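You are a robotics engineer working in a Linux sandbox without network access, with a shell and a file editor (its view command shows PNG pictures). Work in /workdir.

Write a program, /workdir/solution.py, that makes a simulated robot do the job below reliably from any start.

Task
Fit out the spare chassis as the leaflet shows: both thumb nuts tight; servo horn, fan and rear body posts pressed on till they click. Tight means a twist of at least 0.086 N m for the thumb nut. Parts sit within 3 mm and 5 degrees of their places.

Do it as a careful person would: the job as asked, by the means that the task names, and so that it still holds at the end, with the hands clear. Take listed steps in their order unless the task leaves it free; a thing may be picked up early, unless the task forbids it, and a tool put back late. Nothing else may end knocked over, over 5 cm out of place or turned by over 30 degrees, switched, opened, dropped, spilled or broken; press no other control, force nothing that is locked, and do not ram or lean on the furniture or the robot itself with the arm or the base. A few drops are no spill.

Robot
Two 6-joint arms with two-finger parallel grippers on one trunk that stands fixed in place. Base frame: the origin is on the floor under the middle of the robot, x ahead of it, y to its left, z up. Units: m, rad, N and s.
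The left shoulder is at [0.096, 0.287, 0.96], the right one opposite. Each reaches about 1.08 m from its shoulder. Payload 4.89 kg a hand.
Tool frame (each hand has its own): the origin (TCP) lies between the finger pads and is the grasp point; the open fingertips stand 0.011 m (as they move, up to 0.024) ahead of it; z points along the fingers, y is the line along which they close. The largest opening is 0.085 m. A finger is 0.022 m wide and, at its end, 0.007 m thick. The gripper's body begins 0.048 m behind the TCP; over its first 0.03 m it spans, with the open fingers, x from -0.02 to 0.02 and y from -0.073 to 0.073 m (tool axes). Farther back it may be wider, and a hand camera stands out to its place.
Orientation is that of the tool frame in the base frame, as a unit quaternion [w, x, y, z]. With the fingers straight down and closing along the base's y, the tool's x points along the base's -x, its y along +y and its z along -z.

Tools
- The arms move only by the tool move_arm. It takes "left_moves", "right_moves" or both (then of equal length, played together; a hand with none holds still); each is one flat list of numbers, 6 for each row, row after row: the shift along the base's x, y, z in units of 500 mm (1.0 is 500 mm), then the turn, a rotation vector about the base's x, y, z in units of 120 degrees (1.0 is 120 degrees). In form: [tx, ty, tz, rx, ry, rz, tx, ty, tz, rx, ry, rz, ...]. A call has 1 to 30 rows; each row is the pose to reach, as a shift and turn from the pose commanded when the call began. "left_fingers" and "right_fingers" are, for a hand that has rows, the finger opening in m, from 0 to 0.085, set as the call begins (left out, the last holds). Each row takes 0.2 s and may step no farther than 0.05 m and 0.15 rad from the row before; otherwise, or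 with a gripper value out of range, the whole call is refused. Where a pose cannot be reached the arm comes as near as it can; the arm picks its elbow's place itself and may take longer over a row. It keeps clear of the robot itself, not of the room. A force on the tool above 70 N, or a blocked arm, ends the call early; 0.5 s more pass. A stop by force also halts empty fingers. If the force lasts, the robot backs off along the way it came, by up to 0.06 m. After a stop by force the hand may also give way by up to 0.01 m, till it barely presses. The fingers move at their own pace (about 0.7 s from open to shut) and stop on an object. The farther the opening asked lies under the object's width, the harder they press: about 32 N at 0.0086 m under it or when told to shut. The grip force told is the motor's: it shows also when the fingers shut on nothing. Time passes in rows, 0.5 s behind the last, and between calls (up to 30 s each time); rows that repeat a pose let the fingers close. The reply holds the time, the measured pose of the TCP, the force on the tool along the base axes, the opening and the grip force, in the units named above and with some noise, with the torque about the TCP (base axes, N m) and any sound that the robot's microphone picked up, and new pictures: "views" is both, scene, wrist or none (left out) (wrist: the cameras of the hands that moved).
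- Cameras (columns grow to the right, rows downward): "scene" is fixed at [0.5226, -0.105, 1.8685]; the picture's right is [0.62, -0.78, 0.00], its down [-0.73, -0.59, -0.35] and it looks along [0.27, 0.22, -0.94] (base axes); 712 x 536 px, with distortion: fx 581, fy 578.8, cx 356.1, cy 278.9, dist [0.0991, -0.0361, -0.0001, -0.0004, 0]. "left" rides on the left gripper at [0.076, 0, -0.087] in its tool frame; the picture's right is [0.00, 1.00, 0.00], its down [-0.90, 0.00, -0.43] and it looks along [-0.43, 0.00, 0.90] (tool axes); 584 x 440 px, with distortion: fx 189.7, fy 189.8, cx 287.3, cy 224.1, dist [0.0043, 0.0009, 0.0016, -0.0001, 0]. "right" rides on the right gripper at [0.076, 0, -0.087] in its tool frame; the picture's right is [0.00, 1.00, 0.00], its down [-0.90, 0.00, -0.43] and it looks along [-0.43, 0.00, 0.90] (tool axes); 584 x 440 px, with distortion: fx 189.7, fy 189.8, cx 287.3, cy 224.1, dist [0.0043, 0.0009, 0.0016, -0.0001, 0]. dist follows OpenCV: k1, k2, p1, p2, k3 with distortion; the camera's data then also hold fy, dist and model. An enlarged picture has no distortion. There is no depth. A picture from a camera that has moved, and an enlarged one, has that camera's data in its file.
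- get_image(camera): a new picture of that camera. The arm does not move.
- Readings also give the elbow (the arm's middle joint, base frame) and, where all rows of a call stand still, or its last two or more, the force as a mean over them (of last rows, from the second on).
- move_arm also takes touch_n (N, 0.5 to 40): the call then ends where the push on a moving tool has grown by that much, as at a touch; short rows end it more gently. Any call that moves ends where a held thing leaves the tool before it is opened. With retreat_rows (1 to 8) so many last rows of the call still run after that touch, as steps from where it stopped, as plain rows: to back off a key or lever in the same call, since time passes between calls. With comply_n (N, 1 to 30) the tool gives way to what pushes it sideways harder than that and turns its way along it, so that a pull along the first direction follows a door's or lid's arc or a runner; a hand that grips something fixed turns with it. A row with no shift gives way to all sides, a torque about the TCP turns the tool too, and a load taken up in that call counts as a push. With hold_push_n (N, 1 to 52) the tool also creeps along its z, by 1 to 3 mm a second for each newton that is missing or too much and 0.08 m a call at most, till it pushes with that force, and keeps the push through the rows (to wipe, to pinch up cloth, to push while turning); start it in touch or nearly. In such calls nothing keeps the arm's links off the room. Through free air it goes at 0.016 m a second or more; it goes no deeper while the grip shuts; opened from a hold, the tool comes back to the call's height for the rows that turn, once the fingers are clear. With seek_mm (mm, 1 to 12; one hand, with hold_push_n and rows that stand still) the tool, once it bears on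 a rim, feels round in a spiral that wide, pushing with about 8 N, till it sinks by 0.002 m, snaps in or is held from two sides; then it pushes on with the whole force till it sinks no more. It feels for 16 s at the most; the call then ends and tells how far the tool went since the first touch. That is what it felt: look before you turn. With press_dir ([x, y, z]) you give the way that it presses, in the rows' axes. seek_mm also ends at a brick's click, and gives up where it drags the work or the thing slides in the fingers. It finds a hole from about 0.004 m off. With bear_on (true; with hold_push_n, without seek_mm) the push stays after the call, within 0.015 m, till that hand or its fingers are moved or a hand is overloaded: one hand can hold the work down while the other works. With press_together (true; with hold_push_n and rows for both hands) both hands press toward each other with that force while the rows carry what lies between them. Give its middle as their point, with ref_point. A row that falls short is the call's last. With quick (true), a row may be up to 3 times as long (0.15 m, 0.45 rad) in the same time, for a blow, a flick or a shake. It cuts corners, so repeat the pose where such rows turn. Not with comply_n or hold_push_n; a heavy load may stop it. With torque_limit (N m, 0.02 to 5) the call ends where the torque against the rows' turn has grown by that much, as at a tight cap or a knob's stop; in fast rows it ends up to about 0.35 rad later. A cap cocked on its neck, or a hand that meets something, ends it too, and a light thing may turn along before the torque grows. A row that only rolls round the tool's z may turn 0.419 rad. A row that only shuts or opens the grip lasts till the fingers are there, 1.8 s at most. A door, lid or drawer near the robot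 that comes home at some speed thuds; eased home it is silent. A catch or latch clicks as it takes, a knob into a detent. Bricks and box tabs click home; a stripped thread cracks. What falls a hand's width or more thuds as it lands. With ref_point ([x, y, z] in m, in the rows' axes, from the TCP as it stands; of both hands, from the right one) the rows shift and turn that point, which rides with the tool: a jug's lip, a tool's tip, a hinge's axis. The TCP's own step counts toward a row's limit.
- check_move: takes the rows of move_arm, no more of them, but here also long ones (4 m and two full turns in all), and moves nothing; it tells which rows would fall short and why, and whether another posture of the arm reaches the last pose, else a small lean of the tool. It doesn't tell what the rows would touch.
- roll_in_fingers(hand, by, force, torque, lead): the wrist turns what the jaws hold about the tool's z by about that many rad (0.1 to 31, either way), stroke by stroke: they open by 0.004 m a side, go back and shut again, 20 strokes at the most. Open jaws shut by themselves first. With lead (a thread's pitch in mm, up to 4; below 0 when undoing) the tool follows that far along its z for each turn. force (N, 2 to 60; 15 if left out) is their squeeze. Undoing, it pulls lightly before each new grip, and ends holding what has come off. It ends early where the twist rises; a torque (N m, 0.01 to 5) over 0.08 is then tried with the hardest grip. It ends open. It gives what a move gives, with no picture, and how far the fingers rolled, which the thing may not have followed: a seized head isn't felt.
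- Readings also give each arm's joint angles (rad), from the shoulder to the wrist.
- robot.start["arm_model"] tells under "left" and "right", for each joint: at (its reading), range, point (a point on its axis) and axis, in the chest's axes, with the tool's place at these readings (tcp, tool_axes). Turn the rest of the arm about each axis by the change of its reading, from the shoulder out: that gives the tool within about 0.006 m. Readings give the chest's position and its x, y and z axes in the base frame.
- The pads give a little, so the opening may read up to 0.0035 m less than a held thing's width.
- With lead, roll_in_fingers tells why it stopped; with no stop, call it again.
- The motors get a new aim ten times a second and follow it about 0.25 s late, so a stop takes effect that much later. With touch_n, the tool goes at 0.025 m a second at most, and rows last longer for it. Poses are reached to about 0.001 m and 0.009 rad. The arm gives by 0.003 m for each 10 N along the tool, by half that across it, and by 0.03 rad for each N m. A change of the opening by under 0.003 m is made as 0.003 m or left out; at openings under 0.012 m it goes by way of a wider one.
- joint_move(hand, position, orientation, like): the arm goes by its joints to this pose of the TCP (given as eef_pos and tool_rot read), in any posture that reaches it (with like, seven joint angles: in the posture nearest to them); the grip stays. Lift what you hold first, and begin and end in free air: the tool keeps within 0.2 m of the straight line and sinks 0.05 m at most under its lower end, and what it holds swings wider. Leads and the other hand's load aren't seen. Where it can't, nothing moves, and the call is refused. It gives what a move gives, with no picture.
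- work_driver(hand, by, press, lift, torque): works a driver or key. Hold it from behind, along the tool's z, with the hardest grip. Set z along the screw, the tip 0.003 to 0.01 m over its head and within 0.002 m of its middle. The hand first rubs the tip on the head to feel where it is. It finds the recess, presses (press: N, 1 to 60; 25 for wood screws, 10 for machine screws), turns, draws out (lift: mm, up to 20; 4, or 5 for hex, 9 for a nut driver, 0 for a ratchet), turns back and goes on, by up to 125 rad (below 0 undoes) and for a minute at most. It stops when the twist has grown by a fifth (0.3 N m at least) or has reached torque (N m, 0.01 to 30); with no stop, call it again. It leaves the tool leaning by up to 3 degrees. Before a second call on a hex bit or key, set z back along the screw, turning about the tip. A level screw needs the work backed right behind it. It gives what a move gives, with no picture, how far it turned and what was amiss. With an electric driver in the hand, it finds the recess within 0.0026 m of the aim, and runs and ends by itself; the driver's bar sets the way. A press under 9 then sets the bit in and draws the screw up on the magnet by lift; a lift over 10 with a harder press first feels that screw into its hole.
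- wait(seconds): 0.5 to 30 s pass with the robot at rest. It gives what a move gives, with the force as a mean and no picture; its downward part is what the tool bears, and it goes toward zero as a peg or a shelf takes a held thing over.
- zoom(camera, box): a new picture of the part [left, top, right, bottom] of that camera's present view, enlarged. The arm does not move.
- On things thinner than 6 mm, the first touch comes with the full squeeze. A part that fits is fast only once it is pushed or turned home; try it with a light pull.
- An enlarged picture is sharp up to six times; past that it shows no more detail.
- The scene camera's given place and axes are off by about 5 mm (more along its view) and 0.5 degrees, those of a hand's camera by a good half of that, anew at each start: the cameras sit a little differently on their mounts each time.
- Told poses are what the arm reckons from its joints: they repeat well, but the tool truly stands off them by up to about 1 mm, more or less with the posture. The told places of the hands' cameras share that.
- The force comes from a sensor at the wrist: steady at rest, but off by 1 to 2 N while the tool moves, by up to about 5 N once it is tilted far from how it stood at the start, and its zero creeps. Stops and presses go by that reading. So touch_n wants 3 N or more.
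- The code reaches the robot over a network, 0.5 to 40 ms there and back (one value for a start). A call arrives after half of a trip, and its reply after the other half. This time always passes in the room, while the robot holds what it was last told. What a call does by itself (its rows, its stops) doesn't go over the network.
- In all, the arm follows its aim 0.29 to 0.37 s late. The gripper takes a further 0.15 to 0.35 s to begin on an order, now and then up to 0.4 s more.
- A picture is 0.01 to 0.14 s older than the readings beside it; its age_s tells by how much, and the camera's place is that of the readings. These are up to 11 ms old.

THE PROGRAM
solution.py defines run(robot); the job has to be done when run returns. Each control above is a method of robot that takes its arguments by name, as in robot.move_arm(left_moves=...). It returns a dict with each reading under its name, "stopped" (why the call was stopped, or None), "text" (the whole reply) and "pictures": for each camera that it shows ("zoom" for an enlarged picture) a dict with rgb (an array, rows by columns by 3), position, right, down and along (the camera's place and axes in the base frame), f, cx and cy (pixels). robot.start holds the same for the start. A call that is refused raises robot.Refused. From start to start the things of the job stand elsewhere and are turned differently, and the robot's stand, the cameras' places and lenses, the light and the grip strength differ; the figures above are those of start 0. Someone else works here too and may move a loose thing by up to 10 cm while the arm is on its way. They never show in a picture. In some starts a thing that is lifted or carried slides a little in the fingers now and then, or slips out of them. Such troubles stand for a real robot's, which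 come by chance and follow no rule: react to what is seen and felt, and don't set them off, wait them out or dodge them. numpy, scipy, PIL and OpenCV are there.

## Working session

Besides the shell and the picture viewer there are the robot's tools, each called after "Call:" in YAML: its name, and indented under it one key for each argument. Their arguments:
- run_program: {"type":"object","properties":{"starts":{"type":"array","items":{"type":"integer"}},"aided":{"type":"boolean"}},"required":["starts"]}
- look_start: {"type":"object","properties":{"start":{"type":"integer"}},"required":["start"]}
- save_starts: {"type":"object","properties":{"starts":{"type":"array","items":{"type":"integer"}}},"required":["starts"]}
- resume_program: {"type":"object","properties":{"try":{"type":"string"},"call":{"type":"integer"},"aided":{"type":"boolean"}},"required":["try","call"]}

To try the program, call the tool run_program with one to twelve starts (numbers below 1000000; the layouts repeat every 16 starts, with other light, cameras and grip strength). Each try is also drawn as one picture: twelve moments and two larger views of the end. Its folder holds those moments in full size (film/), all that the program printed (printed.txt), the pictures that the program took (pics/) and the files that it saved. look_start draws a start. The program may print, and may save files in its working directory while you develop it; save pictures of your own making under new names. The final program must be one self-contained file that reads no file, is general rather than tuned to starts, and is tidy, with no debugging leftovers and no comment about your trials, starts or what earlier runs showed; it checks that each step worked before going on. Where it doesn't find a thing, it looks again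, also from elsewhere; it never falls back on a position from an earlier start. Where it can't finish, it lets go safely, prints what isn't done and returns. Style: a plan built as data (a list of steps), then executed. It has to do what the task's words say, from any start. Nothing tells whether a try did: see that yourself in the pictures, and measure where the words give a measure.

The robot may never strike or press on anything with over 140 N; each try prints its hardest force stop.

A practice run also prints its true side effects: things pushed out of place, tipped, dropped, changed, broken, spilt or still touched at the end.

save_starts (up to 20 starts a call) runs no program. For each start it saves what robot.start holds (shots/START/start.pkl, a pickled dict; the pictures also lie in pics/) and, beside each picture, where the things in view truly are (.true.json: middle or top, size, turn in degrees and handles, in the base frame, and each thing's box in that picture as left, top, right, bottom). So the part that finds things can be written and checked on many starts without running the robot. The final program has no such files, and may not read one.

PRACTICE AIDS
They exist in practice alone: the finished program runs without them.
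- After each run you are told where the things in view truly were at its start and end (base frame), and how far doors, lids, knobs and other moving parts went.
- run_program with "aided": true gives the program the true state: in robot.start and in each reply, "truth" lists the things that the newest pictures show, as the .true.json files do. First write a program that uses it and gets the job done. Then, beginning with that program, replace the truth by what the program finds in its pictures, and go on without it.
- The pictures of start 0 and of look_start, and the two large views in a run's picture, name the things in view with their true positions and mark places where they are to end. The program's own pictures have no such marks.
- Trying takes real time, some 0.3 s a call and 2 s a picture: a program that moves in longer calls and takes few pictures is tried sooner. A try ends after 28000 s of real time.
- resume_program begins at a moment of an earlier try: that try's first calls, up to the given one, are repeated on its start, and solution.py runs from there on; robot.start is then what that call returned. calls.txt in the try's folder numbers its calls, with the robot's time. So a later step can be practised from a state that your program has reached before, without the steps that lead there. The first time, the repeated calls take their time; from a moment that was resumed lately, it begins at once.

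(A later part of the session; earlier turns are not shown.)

```bash
cd /workdir && cat src/40_arm.py src/50_plan.py
```

```text
# ---------------------------------------------------------------------------- the arms

DOWN = np.diag([-1.0, 1.0, -1.0])
CAMERA = make_pose((0.0763, 0, -0.0865), turn([0, -25.456 * DEG, 0]) @ spin(90 * DEG))
UPPER_ARM, FOREARM, SIDE_OFFSET, WRIST_LINK, TOOL_LENGTH = 0.425, 0.392, 0.134, 0.1, 0.242
MAX_STRETCH, MAX_ROLL = 0.806, 168 * DEG
WIDE_OPEN = 0.085


def tool_turn(yaw, lean=0.0):
    """Fingers down, camera looking towards this yaw; a positive lean lifts the camera's side."""
    return spin(yaw) @ turn([0, lean, 0]) @ DOWN


class Arm:
    """One arm with its hand and camera."""

    def __init__(self, robot, name, readings):
        self.robot, self.name, self.readings = robot, name, readings
        self.side = 1 if name == "left" else -1
        chest = make_pose(readings["chest position"], np.array(readings["chest axes"]).T)
        self.base = apply(chest, np.array(readings["arm_model"][name]["point"][0]))
        self.offset = np.zeros(3)
        self.aim, self.trust = self.pose, 0
        self.clicked = False
        self.lens = readings["pictures"][name]
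        self.mount_error = np.eye(4)
        self.mat_rgb = mat_colour(self.lens["rgb"], MAT_RGB / 2)

    @property
    def pose(self):
        w, x, y, z = self.readings[self.name + "_tool_rot"]
        return make_pose(self.readings[self.name + "_eef_pos"] - self.offset, Rotation.from_quat([x, y, z, w]).as_matrix())

    @property
    def width(self):
        return self.readings[self.name + "_gripper_width"]

    @property
    def force(self):
        return np.array(self.readings[self.name + "_wrist_force"])

    @property
    def twist(self):
        """The torque against a clockwise turn, seen from above."""
        return self.readings[self.name + "_moment"][2]

    def posture(self, poses):
        """Stretch of the two long links, wrist roll, and points along wrist and forearm."""
        along = poses[..., :3, 2]
        wrist = poses[..., :3, 3] - TOOL_LENGTH * along - self.base
        radius = np.maximum(np.hypot(wrist[..., 0], wrist[..., 1]), SIDE_OFFSET)
        heading = np.arctan2(wrist[..., 1], wrist[..., 0]) + self.side * np.arcsin(SIDE_OFFSET / radius)
        outward = np.stack([np.cos(heading), np.sin(heading), 0 * heading], -1)
        across = np.cross(UP, outward)
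        link = unit(np.cross(along, across))
        bend = wrist - WRIST_LINK * link
        roll = np.arctan2((link * poses[..., :3, 1]).sum(-1), -(link * poses[..., :3, 0]).sum(-1))
        end = bend + self.side * SIDE_OFFSET * across
        joints = np.stack([wrist, bend, (bend + end) / 2, end, 0.92 * end + 0.012 * UP, 0.84 * end + 0.024 * UP], -2)
        return np.linalg.norm(end, axis=-1), roll, joints + self.base

    def reaches(self, poses):
        stretch, roll, _ = self.posture(poses)
        return (stretch < MAX_STRETCH) & (stretch > 0.3) & (abs(roll) < MAX_ROLL)

    def call(self, control, **arguments):
        try:
            reply = getattr(self.robot, control)(**arguments)
        except self.robot.Refused as refusal:
            raise Trouble(f"the robot refused a call ({refusal})") from refusal
        self.readings.update(reply)
        self.clicked |= any(line.startswith("heard") and ("snap" in line or "click" in line)
                            for line in reply["text"].splitlines())
        return reply.get("stopped")

    def path(self, start, end, stride):
        """Poses from start to end, turning the way round that the wrist allows."""
        leans = [swing(-UP, pose[:3, 2]) for pose in (start, end)]
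        yaws = [turn_vector(lean.T @ pose[:3, :3] @ DOWN)[2] for lean, pose in zip(leans, (start, end))]
        first, last = map(turn_vector, leans)
        shift, short = end[:3, 3] - start[:3, 3], (yaws[1] - yaws[0] + np.pi) % (2 * np.pi) - np.pi
        for yaw in (short, short - np.copysign(2 * np.pi, short)):
            angle = np.hypot(yaw, np.linalg.norm(last - first))
            count = int(max(np.linalg.norm(shift) / stride, angle / 0.125)) + 1
            poses = np.array([make_pose(start[:3, 3] + share * shift,
                                        turn(first + share * (last - first)) @ spin(yaws[0] + share * yaw) @ DOWN)
                              for share in np.linspace(0, 1, count + 1)])
            if abs(np.diff(self.posture(poses)[1])).max() < np.pi:
                break
        return list(poses[1:])

    def move(self, *goals, stride=0.045, **options):
        """Goes through the goals in turn; tells why it was stopped, if it was."""
        poses = []
        for goal in goals:
            poses += self.path(poses[-1] if poses else self.aim, goal, stride)
        return self.play(poses, **options)

    def roll(self, angle, opening, shift=np.zeros(3), **options):
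        """Sets the fingers, then turns the hand clockwise about its own axis."""
        shares = np.linspace(0, 1, int(abs(angle) / 0.39) + 2)
        return self.play([shifted(self.aim @ make_pose(rotation=spin(angle * share)), shift * share) for share in shares],
                         opening, **options)

    def play(self, poses, opening=None, **options):
        """Sends poses to the robot, one to a row."""
        if opening is not None:
            options[self.name + "_fingers"] = float(np.clip(opening, 0, WIDE_OPEN))
        while poses:
            turns = np.array([turn_vector(pose[:3, :3] @ self.aim[:3, :3].T) for pose in poses[:30]])
            count = max(1, np.cumprod(np.linalg.norm(turns, axis=1) < 2.8).sum())
            shifts = np.array(poses[:count])[:, :3, 3] - self.aim[:3, 3]
            rows = np.c_[shifts / 0.5, turns[:count] / (120 * DEG)]
            stopped = self.call("move_arm", **{self.name + "_moves": rows.ravel().tolist()}, **options)
            self.follow_aim(poses[:count], stopped, "hold_push_n" in options)
            poses = poses[count:]
            if stopped:
                return stopped
        return None

    def follow_aim(self, rows, stopped, pushed):
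        """Keeps track of the commanded pose, which the joints' friction scatters the readings round."""
        span = rows[-1][:3, 3] - self.aim[:3, 3]
        self.aim = rows[-1]
        if stopped:
            self.aim = shifted(self.aim, unit(span) * (unit(span) @ (self.pose - self.aim)[:3, 3]))
        if pushed or np.greater(difference(self.aim, self.pose), (0.002, 0.02)).any():
            self.lose_aim()
        elif not stopped and np.linalg.norm(span) > 0.012:
            self.trust = min(self.trust + 1, 6)
            error = turn_vector(self.pose[:3, :3] @ self.aim[:3, :3].T)
            self.aim = make_pose(self.aim[:3, 3] + (self.pose - self.aim)[:3, 3] / self.trust,
                                 turn(error / self.trust) @ self.aim[:3, :3])

    def lose_aim(self):
        self.aim, self.trust = self.pose, 0

    def travel(self, *goals, **options):
        """A move through free air, which has to arrive."""
        goals = [goal for goal, after in zip(goals, goals[1:]) if sum(difference(goal, after)) > 1e-4] + [goals[-1]]
        stopped = self.move(*goals, **options)
        for _ in range(3):
            if not stopped and difference(self.pose, goals[-1])[0] > 0.004:
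                stopped = self.move(goals[-1])
        if stopped or difference(self.pose, goals[-1])[0] > 0.004:
            raise Trouble(f"the {self.name} arm did not arrive ({stopped})")

    def lower(self, height, touch=4.0):
        """Sinks straight down to this height of the TCP; tells whether it touched something first."""
        return self.move(raised(self.aim, height - self.pose[2, 3]), stride=3 * MM, touch_n=touch)

    def set_fingers(self, opening):
        self.play([self.aim] * 2, opening)

    def press(self, push, **options):
        return self.play([self.aim] * 4, hold_push_n=push, press_dir=[0, 0, -1], **options)

    def look(self, points, most=6.0):
        """An enlarged picture that takes in these points."""
        self.call("wait", seconds=0.5)
        height, width = self.lens["rgb"].shape[:2]
        seen = apply(inverse(self.pose @ CAMERA @ self.mount_error), points)
        pixels = self.lens["f"] * seen[:, :2] / np.maximum(seen[:, 2:], 0.02) + [self.lens["cx"], self.lens["cy"]]
        size = np.array([width, height])
        pixels = np.clip(pixels, 0, size)
        box = size * min(1.0, max((np.ptp(pixels, axis=0) / size).max(), 1 / most))
        corner = np.clip((pixels.min(0) + pixels.max(0) - box) / 2, 0, size - box)
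        self.call("zoom", camera=self.name, box=[int(value) for value in np.r_[corner, corner + box]])
        view = View(self.readings["pictures"]["zoom"], self)
        drift = self.pose[:3, 3] - view.hand[:3, 3]
        self.offset, self.aim = self.offset + drift, shifted(self.aim, -drift)
        return view


# ---------------------------------------------------------------------------- planning grasps

MAP_CORNER, MAP_SHAPE = np.array([0.25, -0.85]), (1150, 1900)
SIDE_ROOM = ((1, 2.0), (2, 0.8), (3, 0.3), (5, 0.0))  # millimetres left beside the fingers, and their cost
CARRY_HEIGHT = TABLE + 0.085


def cells(points, size=1):
    index = ((points[..., :2] - MAP_CORNER) / (size * MM) + 0.5).astype(np.int32)
    return tuple(np.clip(index[..., axis], 0, MAP_SHAPE[axis] // size - 1) for axis in (0, 1))


def disc(radius):
    return (np.hypot(*np.mgrid[-radius:radius + 1, -radius:radius + 1]) <= radius + 0.3).astype(np.uint8)


@lru_cache(maxsize=64)
def hand_points(gap_mm):
    """Points on the fingertips' corners, all over the fingers, and on the rest of the hand."""
    fingers = finger_model(gap_mm * MM)
    tips = np.concatenate([solid.corners for solid in fingers if solid.exact])
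    slim = [solid.surface((2 if solid.corners[:, 2].max() > fingertip(gap_mm * MM) - 0.02 else 4) * MM) for solid in fingers]
    return tips[tips[:, 2] > 0][::2], np.concatenate(slim), np.concatenate([solid.surface(7 * MM) for solid in HAND_BODY])


class Relief:
    """The height of everything on the table, a cell to the millimetre."""

    def __init__(self, known, clutter):
        heights = np.kron(clutter, np.ones((10, 10), np.float32))
        for model, pose in known:
            for solid in model:
                if solid.has_body:
                    self.add(heights, solid, pose)
        self.widened = {room: cv2.dilate(heights, disc(room)) for room, _ in SIDE_ROOM}
        self.coarse = heights.reshape(-1, 10, MAP_SHAPE[1] // 10, 10).max((1, 3))
        self.for_travel = np.maximum(cv2.dilate(self.coarse, disc(1)), TABLE + 0.033)
        self.for_links = [(cv2.dilate(self.coarse, disc(radius)), below) for radius, below in ((4, 0.068), (7, 0.045))]

    @staticmethod
    def add(heights, solid, pose):
        rows, columns = cells(apply(pose, solid.corners))
        window = np.s_[rows.min():rows.max() + 1, columns.min():columns.max() + 1]
        places = np.moveaxis(np.mgrid[window], 0, -1) * MM + MAP_CORNER - pose[:2, 3]
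        normals = solid.planes[:, :3] @ pose[:3, :3].T
        slopes = np.where(abs(normals[:, 2]) < 1e-4, 1e-4, normals[:, 2])
        levels = (0.2 * MM - solid.planes[:, 3] - places @ normals[:, :2].T) / slopes + pose[2, 3]
        top, bottom = levels[..., slopes > 0].min(-1), levels[..., slopes < 0].max(-1)
        heights[window] = np.maximum(heights[window], np.where(top > bottom, top, 0))

    def ground(self, points):
        return self.widened[5][cells(points)]

    def above(self, points, room, margin=1.2 * MM):
        return (points[..., 2] > self.widened[room][cells(points)] + margin).all(-1)

    def links_clear(self, arm, poses):
        joints = arm.posture(poses)[2]
        return np.all([(joints[..., 2] > heights[cells(joints, 10)] + below).all(-1)
                       for heights, below in self.for_links], 0)

    def free(self, arm, poses, points):
        """At which poses the arm may travel, given points on its hand and load."""
        carried = points @ poses[:, :3, :3].swapaxes(1, 2) + poses[:, None, :3, 3]
        return ((carried[..., 2] > self.for_travel[cells(carried, 10)] + 0.012).all(1)
                & self.links_clear(arm, poses) & arm.reaches(poses))

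    def crowding(self, pose, *gaps):
        """What it costs to have the hand here with these openings; infinite where it would touch."""
        points = [hand_points(round(gap / MM)) for gap in gaps]
        fingers = apply(pose, np.concatenate([part[1] for part in points]))
        if not self.above(apply(pose, points[0][2]), 5, 4 * MM):
            return np.inf
        cost = next((cost for room, cost in SIDE_ROOM[::-1] if self.above(fingers, room)), np.inf)
        return cost + 0.3 * (not self.above(fingers, 1, 2.4 * MM))


@lru_cache(maxsize=None)
def grasps_of(kind):
    """The ways to hold a part: poses of the TCP in its frame, widths, costs and families."""
    poses, widths, costs, families = [], [], [], []
    for axis, middle, size in kind.grips:
        middle, size = np.array(middle) * MM, np.array(size) * MM
        patch = grid(size / 2 * (np.arange(3) != axis), np.where(np.arange(3) == axis, 1, 17))
        area = np.prod(np.delete(size, axis))
        full_area = np.prod(np.minimum(np.delete(size, axis), (22 * MM, 14 * MM)))
        for sign in BOTH[:2 if len(kind.symmetries) == 1 else 1]:
            for angle in np.arange(-180, 180, 7.5) * DEG:
                closing = np.eye(3)[axis] * sign
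                along = turn(closing * angle) @ -UP
                rotation = np.c_[np.cross(closing, along), closing, along]
                across, _, deep = (patch @ rotation).T
                for depth in np.arange(deep.min() + 4 * MM, min(deep.max() + 5 * MM, deep.min() + 0.04), 1.0 * MM):
                    for aside in np.array([0, 4, -4, 8, -8, 12, -12, 16, -16]) * MM:
                        outside = np.maximum(np.c_[abs(across - aside) - 5.9 * MM, deep - depth + 5 * MM], 0)
                        touched = (np.linalg.norm(outside, axis=1) < 5 * MM) & (deep > depth - 36 * MM)
                        hold = np.sqrt(touched.mean() * area / full_area)
                        if hold > 0.52:
                            off_centre = np.linalg.norm(patch[touched].mean(0)[:2])
                            tcp = middle + aside * rotation[:, 0] + (depth - fingertip(size[axis])) * along
                            poses.append(make_pose(tcp, rotation))
                            widths.append(size[axis])
                            costs.append(5 * max(0.0, 1 - hold) + 120 * off_centre + 20 * abs(aside) + 8 * size[axis])
                            families.append(hash((axis, sign, angle)))
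    return tuple(map(np.array, (poses, widths, costs, families)))


def lean_of(poses):
    return np.arccos(np.clip(-poses[..., 2, 2], -1, 1))


class Station:
    """The cost of having an arm's hand at a part, for every grasp and every pose the part may have."""

    def __init__(self, arm, relief, kind, grasps, poses, pose_costs, spares, lean_limit, lean_cost, lift):
        self.relief, self.spares = relief, spares
        self.poses = np.array(poses)
        self.grasps, self.widths = (column[grasps] for column in grasps_of(kind)[:2])
        axes = np.einsum("pk,gkj->gpj", self.poses[:, 2, :3], self.grasps[:, :3, :3])
        self.bounds = np.full(axes.shape[:2], np.inf)
        index = np.nonzero((-axes[..., 2] > np.cos(lean_limit)) & (abs(axes[..., 1]) < 0.45))
        hands = self.poses[index[1]] @ self.grasps[index[0]]
        lifted = hands.copy()
        lifted[:, 2, 3] += lift
        fit = arm.reaches(hands) & arm.reaches(lifted) & relief.links_clear(arm, hands)
        for width in np.unique(self.widths):
            chosen = fit & (self.widths[index[0]] == width)
            tips = hand_points(round(width / MM))[0] @ hands[chosen, :3, :3].swapaxes(1, 2) + hands[chosen, None, :3, 3]
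            fit[chosen] = relief.above(tips, 1)
        stretch, roll, _ = arm.posture(hands)
        costs = (lean_cost * lean_of(hands) / DEG + 30 * np.maximum(stretch - 0.775, 0) + 0.1 * abs(roll) ** 2 / 2
                 + np.broadcast_to(pose_costs, len(poses))[index[1]])
        self.bounds[index] = np.where(fit, costs, np.inf)

    def best(self, grasp):
        """Cost, pose of the part and opening of the fingers for the best way to use a grasp here."""
        best, width = (np.inf, None, None), self.widths[grasp]
        for option in np.argsort(self.bounds[grasp])[:40]:
            for spare, cost in self.spares:
                cost += self.bounds[grasp, option]
                if cost < best[0] and width + spare <= WIDE_OPEN:
                    cost += self.relief.crowding(self.poses[option] @ self.grasps[grasp], width, width + spare)
                    if cost < best[0]:
                        best = (cost, self.poses[option], width + spare)
        return best


@dataclass
class Route:
    """How one arm takes a part from one pose to another."""
    cost: float
    arm: Arm
    family: int
    grasp: np.ndarray
    width: float
    source: np.ndarray
    opening: float
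    target: np.ndarray
    release: float


def clears_part(kind, grasp, width):
    points = hand_points(round(width / MM) + 2)
    points = apply(grasp, np.concatenate(points[1:]))
    points = points[(abs(points - kind.middle) < kind.size / 2 + MM).all(1)]
    return not any(solid.contains(points, 0.7 * MM).any() for solid in kind.model if solid.has_body)


def best_route(arm, relief, part, targets, target_costs, lean_limit, lean_cost, lift):
    """The cheapest grasp that serves both where a part is and at one of the targets, or None."""
    kind = part.kind
    poses, widths, costs, families = grasps_of(kind)
    costs = costs + 0.8 * sum(families == family for family in part.failed_grasps)
    sources = [part.pose @ make_pose(rotation=symmetry) for symmetry in kind.symmetries]
    spares = ((12 * MM, 0.0), (8 * MM, 0.3), (5 * MM, 0.8))

    def source_station(grasps):
        return Station(arm, relief, kind, grasps, sources, 0, spares, 62 * DEG, 0.01, 0.08)

    upright = np.array(targets)[:, 2, :3]
    usable = np.flatnonzero((poses[:, :3, 2] @ np.unique(upright.round(3), axis=0).T).min(1) < -np.cos(lean_limit))
    bounds = source_station(usable).bounds.min(1) + costs[usable]
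    usable = usable[np.argsort(bounds)[:np.isfinite(bounds).sum()]]
    if len(targets) > 100:
        shortlist = {}
        for grasp in usable:
            members = shortlist.setdefault(families[grasp], [])
            if len(members) < 5 and clears_part(kind, poses[grasp], widths[grasp]):
                members.append(grasp)
        usable = np.array([grasp for members in shortlist.values() for grasp in members], int)
    if not len(usable):
        return None
    source = source_station(usable)
    target = Station(arm, relief, kind, usable, targets, target_costs, ((8 * MM, 0.0), (4 * MM, 0.1)),
                     lean_limit, lean_cost, lift)
    bounds = costs[usable] + source.bounds.min(1) + target.bounds.min(1)
    best = None
    for index in np.argsort(bounds)[:600]:
        grasp = usable[index]
        if bounds[index] >= (best.cost - 0.05 if best else np.inf):
            break
        if clears_part(kind, poses[grasp], widths[grasp]):
            take = source.best(index)
            leave = target.best(index) if take[1] is not None else take
            cost = costs[grasp] + take[0] + leave[0]
            if cost < (best.cost if best else np.inf):
                best = Route(cost, arm, families[grasp], poses[grasp], widths[grasp], *take[1:], *leave[1:])
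    return best


def thinned(points):
    return points[np.unique((points / (8 * MM)).round(), axis=0, return_index=True)[1]]


def way_to(arm, relief, goal, points):
    """Poses to pass on a free way to a goal: straight up, across, and straight down."""
    ends = []
    for pose in (arm.aim, goal):
        column = np.array([raised(pose, height) for height in np.arange(0, 0.2, 0.01)])
        usable = max(1, np.cumprod(arm.reaches(column)).sum())
        free = np.flatnonzero(relief.free(arm, column, points)[:usable])
        ends.append(column[free[0] if len(free) else usable - 1])
    lowest = min(max(end[2, 3] for end in ends), TABLE + 0.125)
    for pull in (0, 0.06, 0.14, 0.24):
        for level in (lowest, *(TABLE + np.array([0.125, 0.15, 0.18, 0.22, 0.3]))):
            over = [shifted(end, unit((arm.base - end[:3, 3]) * [1, 1, 0]) * pull + UP * max(0.0, level - end[2, 3]))
                    for end in ends]
            stops = [ends[0], *over, ends[1]]
            poses = np.array([pose for start, end in zip(stops, stops[1:]) for pose in arm.path(start, end, 0.012)])
            away = np.min([np.linalg.norm(poses[:, :3, 3] - end[:3, 3], axis=1) for end in ends], 0) > 0.006
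            if not away.any() or relief.free(arm, poses[away], points).all():
                return stops + [goal]
    raise Trouble(f"the {arm.name} arm has no free way")


def viewpoints(arm, relief, point, baseline, nearest):
    """Two poses of the hand, side by side, that look at a point from near by; or None."""
    heading = np.arctan2(*(point - arm.base)[1::-1])
    hand = thinned(np.concatenate(hand_points(85)[1:]))
    for lean in np.array([0, -12, -24, -36, -48]) * DEG:
        for distance in nearest + np.array([0, 0.03, 0.07]):
            for yaw in heading + np.array([0, 30, -30]) * DEG:
                rotation = tool_turn(yaw, lean)
                pair = np.array([make_pose(point - rotation @ (0.005, 0, distance) + s * 0.045 * baseline, rotation)
                                 for s in BOTH])
                if relief.free(arm, pair, hand).all():
                    return pair
    return None
```

```bash
cd /workdir && cat src/60_bench.py
```

```text
# ---------------------------------------------------------------------------- the plan

@dataclass
class Step:
    """One part to fit: its place on the chassis (mm, degrees) and how it is made fast.

    entry is how far above its place it first meets what takes it, and proud how far above it
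    may stand when the fingers let go; it then slides, or is screwed, the rest of the way. A part
    that sits on another names that one's kind as its base, and its place is in that one's frame.
    A nut's yaw is where the fingers begin each stroke, so as to pass the shock absorber.
    """
    name: str
    kind: Kind
    position: tuple
    entry: float
    fastening: str = "rest"
    yaw: float = 0.0
    base: Kind = CHASSIS
    proud: float = 0.0

    @property
    def place(self):
        return make_pose(np.array(self.position) * MM, spin(self.yaw * DEG))


PLAN = [
    Step("steering servo", SERVO, (-66.1, 45, 3), 12),
    Step("servo horn", HORN, (-10, 0, 36.5), 4.5, "click", base=SERVO),
    Step("speed control", CONTROL, (32.2, 45, 3), 4),
    Step("receiver", RECEIVER, (-15, 45, 3), 4),
    Step("fan", FAN, (0, 0, 18), 3, "click", base=CONTROL),
    Step("front battery pack", PACK, (-36.2, -46.5, 3), 4),
    Step("rear battery pack", PACK, (36.2, -46.5, 3), 4),
    Step("battery strap", STRAP, (0, -46.5, 26), 12),
    Step("front thumb nut", NUT, (-81.1, -46.5, 28.5), 9.5, "screw", yaw=18, proud=5),
    Step("rear thumb nut", NUT, (81.1, -46.5, 28.5), 9.5, "screw", yaw=50, proud=5),
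    Step("foam bumper", BUMPER, (-179.1, 0, 3), 69, "slide", proud=9),
    Step("bumper plate", PLATE, (-174.1, 0, 25), 47, yaw=90),
    Step("motor side body post", POST, (158.2, 27, 44), 10, "click"),
    Step("battery side body post", POST, (158.2, -27, 44), 10, "click"),
]
SEARCH_ORDER = [CHASSIS, WIDE_STAND, NARROW_STAND, BUMPER, PACK, PACK, STRAP, PLATE, SERVO, CONTROL, RECEIVER,
                FAN, HORN, POST, POST, NUT, NUT]


# ---------------------------------------------------------------------------- what is where

@dataclass(eq=False)
class Thing:
    """pose is None while it is not known; step is set once it is in its place, held while it is in a hand."""
    kind: Kind
    pose: np.ndarray = None
    step: Step = None
    held: np.ndarray = None
    edges: tuple = None
    failed_grasps: list = field(default_factory=list)

    @property
    def middle(self):
        return apply(self.pose, self.kind.middle)

    def box(self, margin):
        """Points round the thing, for framing a picture."""
        return (apply(self.pose, self.kind.corners)[:, None] + grid((margin, margin, 0), (2, 2, 1))).reshape(-1, 3)

    def is_near(self, other):
        return np.linalg.norm(self.middle - other.middle) < self.kind.radius + other.kind.radius + 0.05

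    def off_by(self, place):
        """Distance and angle from a place, whichever way round the thing may sit there."""
        if self.kind.symmetries is ROUND:
            return difference(self.pose, place)[0], tilt_of(inverse(place) @ self.pose)
        return min((difference(self.pose, place @ make_pose(rotation=symmetry)) for symmetry in self.kind.symmetries),
                   key=lambda gap: gap[1])


def tipped(kind, rests, tips):
    """Poses that touch the table at upright resting poses, tipped in each of these ways."""
    return [rest @ make_pose(-UP * (kind.corners @ tip[2]).min(), tip) for rest in rests for tip in tips]


def cheapest(routes):
    return min(filter(None, routes), key=lambda route: route.cost, default=None)


class Bench:
    """The things on the table, as last seen."""

    def __init__(self):
        self.things = [Thing(kind) for kind in SEARCH_ORDER]
        self.chassis = self.things[0]
        self.mat = None
        self.clutter = np.full(np.array(MAP_SHAPE) // 10, TABLE, np.float32)

    def known(self, *without, near=None):
        """Placed models, from the lowest up; with near, only those about that thing."""
        things = [thing for thing in self.things
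                  if thing.pose is not None and thing not in without and (near is None or thing.is_near(near))]
        things.sort(key=lambda thing: (bool(thing.kind.grips), thing.pose[2, 3]))
        return [(thing.kind.model, thing.pose) for thing in things]

    def relief(self, *without):
        return Relief(self.known(*without), self.clutter)

    def on_table(self, place, margin=0.0):
        return cv2.pointPolygonTest(self.mat, (float(place[0]), float(place[1])), True) > margin

    def base_of(self, step):
        return next(thing for thing in self.things if thing.kind is step.base)

    def place_of(self, step):
        return self.base_of(step).pose @ step.place

    def riders(self, base):
        """The parts that have been fitted on a thing."""
        return [thing for thing in self.things if thing.step and (base is self.chassis or thing.step.base is base.kind)]

    def move(self, thing, pose):
        for rider in self.riders(thing):
            rider.pose = pose @ inverse(thing.pose) @ rider.pose
        thing.pose = pose

    def matches(self, thing, views, tumbled=False):
        """Where views show something like this thing, best first: quality and pose."""
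        kind, unsure = thing.kind, [thing] + self.riders(thing)
        largest = 0.07 if kind.grips else 1 if kind is CHASSIS else 0.12
        evidence = [Evidence(view, self.known(*unsure), largest) for view in views]
        places = likely_places(kind, evidence, self.on_table, self.relief(*unsure).ground)
        return search(kind, evidence, places[:5 if tumbled else 12], tumbled)

    def map_mat(self, views):
        places = []
        for view in views:
            teal = cv2.erode((view.colours[LABELS["mat"]] > 0.5).astype(np.uint8), np.ones((7, 7), np.uint8))
            places.append(view.on_plane(np.argwhere(teal)[::7, ::-1], TABLE)[:, :2])
        self.mat = cv2.convexHull(np.concatenate(places).astype(np.float32))

    def map_clutter(self, views):
        """Takes all the back of the table for a wall where no view shows it free."""
        places = np.moveaxis(np.indices(self.clutter.shape), 0, -1) * 10 * MM + MAP_CORNER + 5 * MM
        places = np.dstack([places, np.full(self.clutter.shape, TABLE)])
        free = places[..., 0] < BACK_OF_TABLE + 0.04
        for view in views:
            pixels = view.project(places)
            columns, rows = np.moveaxis(np.clip(pixels, 0, view.size - 1).astype(int), -1, 0)
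            free |= view.shows(pixels) & ~Evidence(view, self.known(), 0.07).clutter[rows, columns]
        self.clutter[:] = np.where(free, TABLE, TABLE + 0.35)

    def resting_places(self, relief, kind, arms, towards):
        """Poses, upright on the bare mat, where one of the arms can take a part with the fingers straight down."""
        spots = grid((0.16, 0.5, 0), (17, 51, 1)) + [0.78, 0.15, TABLE]
        spots = spots[[self.on_table(spot, kind.radius * 0.6 + 0.025) for spot in spots]]
        hands = np.array([make_pose(spot, DOWN) for spot in spots])
        spots = spots[np.min([arm.posture(hands)[0] for arm in arms], 0) < 0.76]
        footprint = grid((*kind.size[:2] / 2 + 0.022, 0), (13, 13, 1)) + kind.middle * [1, 1, 0]
        poses = []
        for rotation in turns_about_z(24):
            bare = spots[(relief.coarse[cells(spots[:, None] + footprint @ rotation.T, 10)] < TABLE + MM).all(1)]
            chosen = []
            for spot in bare[np.argsort(np.linalg.norm(bare - towards, axis=1))]:
                if len(chosen) < 14 and all(np.linalg.norm(spot - other) > 0.07 for other in chosen):
                    chosen.append(spot)
            poses += [make_pose(spot, rotation) for spot in chosen]
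        return poses

    def place_aside(self, arm, part):
        """The nearest free spot where a held part can be put down just as it hangs in the hand."""
        relief, pose = self.relief(part), arm.pose @ part.held
        tip = levelled(pose, TABLE)[:3, :3].T @ pose[:3, :3]
        targets = tipped(part.kind, self.resting_places(relief, part.kind, [arm], pose[:3, 3]), [tip])
        for target in sorted(targets, key=lambda target: np.dot(difference(target, pose), (1, 0.1))):
            hand = raised(target @ inverse(part.held), 0.01)
            if arm.reaches(hand) and relief.links_clear(arm, hand) and relief.crowding(hand, arm.width + 8 * MM) < np.inf:
                return target
        raise Trouble(f"there is no room to put the {part.kind.name} down")

    def route(self, arms, part, step):
        """The best way on for a part, and whether it leads to the part's place or to a stop on the mat."""
        kind, relief, place = part.kind, self.relief(part), self.place_of(step)
        places = [place @ make_pose(UP * step.proud * MM, symmetry) for symmetry in kind.symmetries]
        lean_limit = (50 if kind is POST else 16) * DEG
        lift = max(CARRY_HEIGHT - place[2, 3], (step.entry + 15) * MM)

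        def direct(thing):
            return cheapest(best_route(arm, relief, thing, places, 0, lean_limit, 0.1, lift) for arm in arms)

        route = direct(part)
        if route:
            return route, True
        above = make_pose(place[:3, 3] + UP * lift, DOWN)
        finishers = [arm for arm in arms if arm.posture(above)[0] < MAX_STRETCH] or arms
        rests = self.resting_places(relief, kind, finishers, (part.middle + place[:3, 3]) / 2)
        tilts = (0,) if tilt_of(part.pose) < 45 * DEG else (0, 15, 30) if tilt_of(part.pose) < 115 * DEG else (0, 15, 30, 90)
        for tilt in (88,) if kind is POST else tilts:
            tips = [turn(axis * s * tilt * DEG) for axis in np.eye(3)[:2] for s in BOTH][:4 if tilt else 1]
            for _ in range(3):
                targets = tipped(kind, rests, tips)
                costs = [2 * np.linalg.norm(target[:3, 3] - place[:3, 3]) for target in targets]
                route = targets and cheapest(best_route(arm, relief, part, targets, costs, 62 * DEG, 0.02, 0.09)
                                             for arm in arms)
                if not route:
                    break
                if (tilt and kind is not POST) or direct(Thing(kind, route.target)):
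                    return route, False
                rests = [rest for rest in rests if difference(rest, route.target)[0] > 0.04]
        raise Trouble(f"there is no way to take the {kind.name}")
```

```bash
cd /workdir && cat src/70_job.py
```

```text
# ---------------------------------------------------------------------------- doing the job

PARKING = {"right": make_pose((0.55, -0.5, 1.1), DOWN), "left": make_pose((0.55, 0.6, 1.1), DOWN)}
OVERVIEW = (("right", -0.22), ("left", 0.15), ("left", 0.52))
ATTEMPTS = 7
SQUEEZE = 20 * MM
SETTLING, SLIPPING = (0.5, 0.3, 0.15, 0.2, 0.3, 0.4), (0.7, 0.3, 2, 0.2, 3, 0.4)
SLIPS = [(slide * MM, swung * DEG) for slide in (0, 2, 4, 6, 9, -2, -5) for swung in (0, 6, -6)]
PUSHES = (10, 16, 22, 30)
STROKE, MOST_STROKES = 68 * DEG, 60
NUT_LOOSE, NUT_LIGHT, NUT_FIRM = 22 * MM, 12 * MM, 0.0
SNUG, TIGHT_ENOUGH, TIGHT = 0.05, 0.11, 0.14


def round_about(point, reach):
    return grid((reach, reach, 0), (2, 2, 1)) + point


class Job:
    """The arms, what they know of the bench, and the moves that every step is made of."""

    def __init__(self, robot):
        self.readings = dict(robot.start)
        self.arms = {name: Arm(robot, name, self.readings) for name in PARKING}
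        self.bench = Bench()
        self.active = None
        self.grip_width = 0.0
        self.chassis_lost = False

    # ------------------------------------------------------------------------ getting about

    def go(self, arm, goal, opening=None, load=None):
        """Takes a hand to a pose by a free way, with the other arm parked."""
        if self.active not in (None, arm):
            self.park()
        self.active = arm
        gaps = {round(gap / MM) for gap in (arm.width, opening) if gap is not None}
        points = [part for gap in gaps for part in hand_points(gap)[1:]]
        if load:
            points += [apply(load.held, solid.surface(7 * MM)) for solid in load.kind.model if solid.has_body]
        way = way_to(arm, self.bench.relief(load), goal, thinned(np.concatenate(points)))
        if opening is not None and way[0][2, 3] > arm.aim[2, 3] + MM:
            arm.travel(way[0])
        arm.travel(*way, opening=opening)

    def park(self):
        if self.active:
            self.go(self.active, PARKING[self.active.name])
        self.active = None

    # ------------------------------------------------------------------------ looking

    def calibrate(self, arm):
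        """Finds how the hand's camera sits, from its own finger pads."""
        views = []
        for opening in (0.06, 0.025):
            arm.set_fingers(opening)
            pads = np.concatenate([solid.corners for solid in finger_model(opening) if solid.exact])
            views.append(arm.look(apply(arm.pose, np.r_[pads + 8 * MM, pads - [8 * MM, 8 * MM, 0]])))
        arm.set_fingers(WIDE_OPEN)
        error, share = mount_error(views)
        if share < 0.7:
            raise Trouble(f"the {arm.name} camera does not show its fingers")
        arm.mount_error = error

    def overview(self, aside=0.0):
        """Pictures of the whole table."""
        views = []
        for name, y in OVERVIEW:
            arm = self.arms[name]
            self.go(arm, make_pose((0.816 - abs(aside) / 2, y + aside, 1.073), DOWN), WIDE_OPEN)
            if np.array_equal(arm.mount_error, np.eye(4)):
                self.calibrate(arm)
            views.append(arm.look(grid((0.27, 0.3, 0), (2, 2, 1)) + [0.84, y, TABLE]))
        return views

    def survey(self):
        """Finds the chassis and, roughly, every other thing on the table."""
        bench = self.bench
        for aside in (0.0, 0.06, -0.06):
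            try:
                views = self.overview(aside)
            except Trouble as trouble:
                print(f"Looking over the table: {trouble}.")
                continue
            bench.map_mat(views)
            for thing in bench.things:
                thing.pose = next((pose for _, pose in bench.matches(thing, views)), None)
            if bench.chassis.pose is not None and self.refit(bench.chassis, views, 6 * MM):
                bench.map_clutter(views)
                return
        raise Trouble("the chassis was not found")

    def views_of(self, point, frame, baseline=np.eye(3)[1], distance=0.10):
        """Two pictures of a point from different sides, each taking in the frame; none where no arm gets there."""
        relief = self.bench.relief()
        for arm in sorted(self.arms.values(), key=lambda arm: np.linalg.norm(arm.base - point) - 0.1 * (arm is self.active)):
            pair = viewpoints(arm, relief, point, baseline, distance)
            if pair is not None:
                views = []
                for pose in sorted(pair, key=lambda pose: difference(pose, arm.aim)[0]):
                    self.go(arm, pose, WIDE_OPEN)
                    views.append(arm.look(frame))
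                return views
        return []

    def inspect(self, part):
        """Looks at a part from near by to find just how it lies; tells whether it is there."""
        bench = self.bench
        longest = part.pose[:3, part.kind.size[:2].argmax()]
        baseline = unit(np.cross(UP, longest)) if abs(longest[2]) < 0.9 else np.eye(3)[1]
        views = self.views_of(part.middle, part.box(0.025), baseline)
        if not views:
            return False
        for thing in bench.things:
            if not thing.kind.grips and thing.pose is not None and thing.is_near(part):
                self.refit(thing, views, 3 * MM)
        evidence = [Evidence(view, bench.known(part)) for view in views]
        merit, pose = locate(part.kind, evidence, part.pose, bench.known(part, near=part), 0.012)
        if merit > 0.5:
            part.pose = pose
        return merit > 0.5

    def guesses(self, part):
        """Poses where a part may be, from ever wider searches."""
        bench, last = self.bench, part.pose
        spots = [apply(bench.chassis.pose, np.array([x, 0, 0.02])) for x in (-0.09, 0.09)]
        if last is not None:
            yield last
            spots.insert(0, apply(last, part.kind.middle))
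        searches = spots[:-2] + [0.0] + spots[-2:] + [0.09, -0.09]
        for where in searches:
            part.pose = None
            views = self.views_of(where, round_about(where, 0.13), distance=0.16) if np.ndim(where) else self.overview(where)
            if views:
                matches = bench.matches(part, views)
                if not matches or matches[0][0] < 0.5:
                    matches = sorted(matches + bench.matches(part, views, True), key=lambda match: -match[0])
                yield from (pose for quality, pose in matches[:2] if quality > 0.15)

    def find(self, part):
        """Makes sure where a loose part is, searching for it if need be."""
        for part.pose in self.guesses(part):
            if self.inspect(part):
                return
        part.pose = None
        raise Trouble(f"the {part.kind.name} was not found")

    def find_chassis(self):
        for aside in (0.0, 0.06, -0.06):
            views = self.overview(aside)
            for _, pose in self.bench.matches(self.bench.chassis, views)[:2]:
                self.bench.move(self.bench.chassis, pose)
                if self.refit(self.bench.chassis, views, 6 * MM):
                    self.chassis_lost = False
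                    return
        raise Trouble("the chassis was not found")

    def sight(self, view, thing):
        """A thing in a view, with what may hide it there."""
        return view.sight(thing.kind.model, self.bench.known(thing, near=thing) + [view.fingers])

    def refit(self, thing, views, reach):
        """Follows a thing that lies level and may have shifted a little; tells whether it was seen."""
        height = self.bench.place_of(thing.step)[2, 3] if thing.step else TABLE
        pose, share = fit_edges([self.sight(view, thing) for view in views], thing.pose, (3, 3, 0.3, 0.05, 0.05, 1),
                                reach, levelled(thing.pose, height))
        if share > 0.5:
            self.bench.move(thing, pose)
        return share > 0.5

    def follow_chassis(self, *views):
        self.chassis_lost = not any(self.refit(self.bench.chassis, views, reach * MM) for reach in (3, 8))
        if self.chassis_lost:
            raise Trouble("the chassis is not where it was")

    def learn_held(self, view, part):
        """Notes how a part that was just gripped sits in the fingers, and the edges that show on it."""
        part.pose = view.hand @ part.held
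        if not part.kind.squash:
            pose, share = fit_edges([self.sight(view, part)], part.pose, SETTLING, 1.5 * MM, axes=view.hand[:3, :3])
            part.pose = pose if share > 0.5 else part.pose
        part.held, part.edges = inverse(view.hand) @ part.pose, view.edges_on(part.kind.model, part.pose)
        if len(part.edges[0]) < 30:
            raise Trouble(f"the {part.kind.name} does not show in the fingers")

    def follow_held(self, view, part):
        """Finds how the part sits in the fingers, where it may have slid or swung; tells whether it was seen."""
        part.pose = expected = view.hand @ part.held
        sights, axes = [(view, lambda pose: part.edges)], view.hand[:3, :3]
        pose, share = fit_edges(sights, expected, SETTLING, 1 * MM, axes=axes)
        pinch = apply(view.hand, UP * (fingertip(view.width) - 5 * MM))
        for slide, swung in SLIPS:
            start = make_pose(pinch - UP * slide, turn(axes[:, 1] * swung)) @ shifted(expected, -pinch)
            other = fit_edges(sights, start, SLIPPING, 1.5 * MM, axes=axes)
            if other[1] - 0.1 > share:
                pose, share = other[0], other[1] - 0.1
        if share > 0.4:
            part.pose, part.held = pose, inverse(view.hand) @ pose
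        return share > 0.4

    # ------------------------------------------------------------------------ handling

    def pick(self, part, route):
        arm, kind = route.arm, part.kind
        part.pose = route.source
        hand = part.pose @ route.grasp
        back = unit(UP - hand[:3, 1] * hand[2, 1])
        self.go(arm, shifted(hand, back * 0.05), route.opening)
        view = arm.look(part.box(0.01))
        pose, share = fit_edges([self.sight(view, part)], part.pose, (2, 2, 0.2, 0.3, 0.3, 2))
        if share < 0.45:
            raise Trouble(f"the {kind.name} is no longer where it was")
        part.pose, hand = pose, pose @ route.grasp
        arm.travel(shifted(hand, back * 0.035))
        if arm.move(hand, stride=5 * MM, touch_n=4) and arm.pose[2, 3] > hand[2, 3] + 1.5 * MM:
            raise Trouble(f"the fingers met something on the way to the {kind.name}")
        held = inverse(arm.pose) @ part.pose
        held[1, 3] = inverse(route.grasp)[1, 3]
        arm.set_fingers(route.width - (kind.squash or SQUEEZE))
        if not -max(4 * MM, kind.squash - MM) < arm.width - route.width < 2 * MM:
            arm.set_fingers(max(route.opening, arm.width + 5 * MM))
            raise Trouble(f"the fingers did not close on the {kind.name}")
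        part.held, self.grip_width = held, arm.width
        self.learn_held(arm.look(part.box(0.004), 3.2), part)
        arm.travel(raised(arm.aim, 0.015), stride=5 * MM)

    def still_held(self, arm):
        return arm.width > self.grip_width - 1.5 * MM

    def carry(self, arm, part, pose):
        """Brings a held part to a pose."""
        self.go(arm, pose @ inverse(part.held), load=part)
        if not self.still_held(arm):
            raise Trouble(f"the {part.kind.name} slipped out of the fingers")

    def let_go(self, arm, part, opening):
        part.pose, part.held = arm.pose @ part.held, None
        arm.set_fingers(opening)
        arm.travel(raised(arm.aim, 0.035), stride=0.015)

    def set_down(self, arm, part, target, opening):
        """Leaves a part on the mat, to take it again another way."""
        self.carry(arm, part, raised(target, 0.03))
        self.follow_held(arm.look(apply(arm.pose @ part.held, part.kind.corners), 3), part)
        hand = target @ inverse(part.held)
        if arm.reaches(hand) and lean_of(hand) < 65 * DEG:
            arm.travel(raised(hand, 0.022))
        arm.lower(arm.pose[2, 3] - apply(arm.pose @ part.held, part.kind.corners)[:, 2].min() + TABLE - 3 * MM, 3)
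        self.let_go(arm, part, opening)

    def line_up(self, arm, part, step, turned):
        """Brings a held part right over its place, looking at both on the way down."""
        bench, height, views = self.bench, (step.entry + 7) * MM, []
        clear = max(CARRY_HEIGHT - bench.place_of(step)[2, 3], height + (35 if step.base is not CHASSIS else 8) * MM)
        self.carry(arm, part, raised(bench.place_of(step) @ turned, clear))
        while len(views) < 4:
            part.pose = arm.pose @ part.held
            views.append(arm.look(np.r_[part.box(0.004), round_about(bench.place_of(step)[:3, 3], 0.06)]))
            if not (self.still_held(arm) and self.follow_held(views[-1], part)):
                raise Trouble(f"the {part.kind.name} is not in the fingers as it was")
            self.follow_chassis(views[-1])
            if step.base is not CHASSIS:
                self.refit(bench.base_of(step), views, 2 * MM)
            hand = bench.place_of(step) @ turned @ inverse(part.held)
            if not arm.reaches(hand) or bench.relief(part).crowding(raised(hand, (step.proud + 1.5) * MM), arm.width) == np.inf:
                raise Trouble(f"the fingers have no room as they now hold the {part.kind.name}")
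            arm.travel(raised(hand, height))
            if np.less(difference(views[-1].hand, raised(hand, height)), (0.004, 0.03)).all():
                return
        raise Trouble(f"the {part.kind.name} could not be lined up")

    def height_left(self, arm, part, step):
        return (arm.pose @ part.held)[2, 3] - self.bench.place_of(step)[2, 3]

    def seat(self, arm, part, step, feel):
        """Lowers a part into its place, feeling round for the way in if asked to; tells whether it went home."""
        def home():
            return arm.clicked if step.fastening == "click" else self.height_left(arm, part, step) < (step.proud + 1.8) * MM

        arm.clicked = False
        bottom = arm.pose[2, 3] - self.height_left(arm, part, step) + (step.proud if step.fastening == "slide" else -2) * MM
        arm.lower(bottom)
        if feel and not home() and self.height_left(arm, part, step) > (step.entry - 2) * MM:
            arm.press(8, seek_mm=3)
        if step.fastening == "click":
            for push in PUSHES:
                if not home() and self.still_held(arm):
                    arm.press(push)
        elif not home():
            arm.lower(bottom, 9)
        return home()

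    def put_in_place(self, part, route, step):
        arm = route.arm
        turned = make_pose(rotation=self.bench.place_of(step)[:3, :3].T @ route.target[:3, :3])
        for feel in (False, False, True, True):
            self.line_up(arm, part, step, turned)
            if self.seat(arm, part, step, feel):
                self.let_go(arm, part, route.release)
                return
            arm.travel(raised(arm.aim, (step.entry + 12) * MM - self.height_left(arm, part, step)), stride=5 * MM)
        raise Trouble(f"the {part.kind.name} does not go into its place")

    def confirm(self, part, step, height=0.0):
        """Checks in pictures that a part that was let go sits this far above its place."""
        bench = self.bench

        def in_place(leeway):
            return np.less(part.off_by(raised(bench.place_of(step), height)), (3 * MM * leeway, 5 * DEG * leeway)).all()

        part.step, part.pose = step, levelled(part.pose, bench.place_of(step)[2, 3] + height)
        view = self.active.look(np.r_[part.box(0.004), round_about(part.middle, 0.05)])
        self.refit(bench.chassis, [view], 3 * MM)
        starts = part.pose, shifted(part.pose, (raised(bench.place_of(step), height) - part.pose)[:3, 3])
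        part.pose, share = max((fit_edges([self.sight(view, part)], start, (1.5, 1.5, 0.3, 0.3, 0.3, 3), 1.5 * MM)
                                for start in starts), key=lambda fit: fit[1])
        if not (share > 0.6 and in_place(0.8)):
            if not (self.inspect(part) and in_place(2 if step.fastening == "click" else 1)):
                part.step = None
                raise Trouble(f"the {part.kind.name} does not sit in its place")

    def mount(self, part, step):
        """Fetches a part, by way of the mat where one grasp will not do, and puts it in its place."""
        for _ in range(4):
            self.find(part)
            route, final = self.bench.route(list(self.arms.values()), part, step)
            part.failed_grasps.append(route.family)
            self.pick(part, route)
            if final:
                self.put_in_place(part, route, step)
                return self.confirm(part, step, step.proud * MM if step.fastening == "screw" else 0.0)
            self.set_down(route.arm, part, route.target, route.release)
            part.failed_grasps.pop()
        raise Trouble(f"the {part.kind.name} could not be brought upright")

    # ------------------------------------------------------------------------ screwing

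    def stroke_start(self, step, half_turn):
        return self.bench.place_of(step) @ make_pose(UP * (3.5 * MM + fingertip(NUT.size[1])), half_turn @ DOWN)

    def reach_for_nut(self, step):
        """Puts the open fingers round a nut on its stud; gives the arm and which way round its hand is."""
        def awkwardness(choice):
            arm, start = choice[0], self.stroke_start(step, choice[1])
            stretch, roll, _ = arm.posture(np.array([raised(start, 0.04), start @ make_pose(rotation=spin(STROKE))]))
            return abs(roll).max() + 100 * max(0.0, stretch.max() - 0.79) + 2 * (arm is not self.active)

        arm, half_turn = min(((arm, half_turn) for arm in self.arms.values() for half_turn in TWO_WAY), key=awkwardness)
        self.go(arm, raised(self.stroke_start(step, half_turn), 0.035), NUT_LOOSE + 4 * MM)
        self.follow_chassis(arm.look(round_about(self.bench.place_of(step)[:3, 3], 0.05)))
        start = self.stroke_start(step, half_turn)
        arm.travel(raised(start, 0.02))
        if arm.move(start, stride=5 * MM, touch_n=4) and arm.pose[2, 3] > start[2, 3] + 2 * MM:
            raise Trouble("the fingers met something on the way to the nut")
        return arm, half_turn

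    def firm_stroke(self, arm, idle):
        """Turns on in small steps with the full grip until the nut is tight; gives the greatest steady twist felt."""
        twists, steady = [0.0, 0.0], 0.0
        while len(twists) < 17 and steady < TIGHT:
            arm.roll(STROKE / 15, NUT_FIRM)
            twists.append(arm.twist - idle)
            steady = max(steady, np.mean(twists[-3:]))
        return steady

    def tighten(self, nut, step):
        """Runs a nut down its stud stroke by stroke, then makes it tight."""
        arm, half_turn = self.reach_for_nut(step)
        start, idle_twists, snug, twist = arm.aim, [], False, 0.0
        for stroke in range(1, MOST_STROKES + 1):
            idle_force = arm.force
            idle_twists.append(arm.twist)
            idle = np.mean(idle_twists[-15:])
            if snug:
                before, twist = twist, self.firm_stroke(arm, idle)
                tight, snug = twist >= TIGHT or min(before, twist) > TIGHT_ENOUGH, twist > SNUG
            else:
                stopped = arm.roll(STROKE, NUT_LIGHT, torque_limit=0.09)
                tight, snug = False, bool(stopped) or arm.twist - idle > 1.3 * SNUG
            gripped = abs(arm.width - NUT.size[1]) < 2 * MM
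            if tight or not gripped:
                arm.set_fingers(NUT_LOOSE)
                arm.travel(raised(arm.aim, 0.035), stride=0.015)
                self.confirm(nut, step)
                if tight and gripped:
                    return
                raise Trouble("the fingers lost the nut")
            start = shifted(start, (arm.force - idle_force) * [1, 1, 0] * 0.07 * MM)
            arm.roll(turn_vector(inverse(arm.aim) @ start)[2], NUT_LOOSE, (start - arm.aim)[:3, 3])
            if stroke % 12 == 0:
                self.follow_chassis(arm.look(round_about(self.bench.place_of(step)[:3, 3], 0.05)))
                start = self.stroke_start(step, half_turn)
        nut.step = None
        raise Trouble("the nut does not take the thread")

    # ------------------------------------------------------------------------ steps

    def recover(self, part):
        """Backs out of a move that went wrong, and puts down what is still in the hand."""
        arm = self.active
        if part.held is None:
            if arm and arm.width < WIDE_OPEN - 8 * MM:
                arm.set_fingers(arm.width + 4 * MM)
        elif self.still_held(arm):
            self.set_down(arm, part, self.bench.place_aside(arm, part), arm.width + part.kind.squash + 10 * MM)
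        else:
            part.pose, part.held = arm.pose @ part.held, None
            part.pose = raised(part.pose, self.bench.relief(part).ground(part.middle) - part.box(0)[:, 2].min())
            del part.failed_grasps[-1:]

    def carry_out(self, step):
        """Does one step of the plan, trying again where something goes wrong."""
        loose = [thing for thing in self.bench.things if thing.kind is step.kind and not thing.step]
        part = min(loose, key=lambda thing: thing.pose is None)
        for attempt in range(ATTEMPTS):
            try:
                if attempt:
                    self.recover(part)
                if self.chassis_lost:
                    self.find_chassis()
                if not part.step:
                    self.mount(part, step)
                if step.fastening == "screw":
                    self.tighten(part, step)
                return
            except Trouble as trouble:
                print(f"At the {step.name}: {trouble}.")
        raise Trouble(f"the {step.name} could not be fitted")

    def finish(self):
        """Leaves the hands empty and clear."""
        for _ in range(3):
            try:
                for part in self.bench.things:
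                    if part.held is not None:
                        self.recover(part)
                return self.park()
            except Trouble as trouble:
                print(f"Clearing the hands: {trouble}.")


def run(robot):
    job, steps = Job(robot), list(PLAN)
    try:
        job.survey()
        while steps:
            job.carry_out(steps[0])
            steps.pop(0)
    except Trouble as trouble:
        print(f"Stopped: {trouble}.")
    job.finish()
    print("Not done: " + ", ".join(step.name for step in steps) + "." if steps else "The chassis is fitted out.")
```

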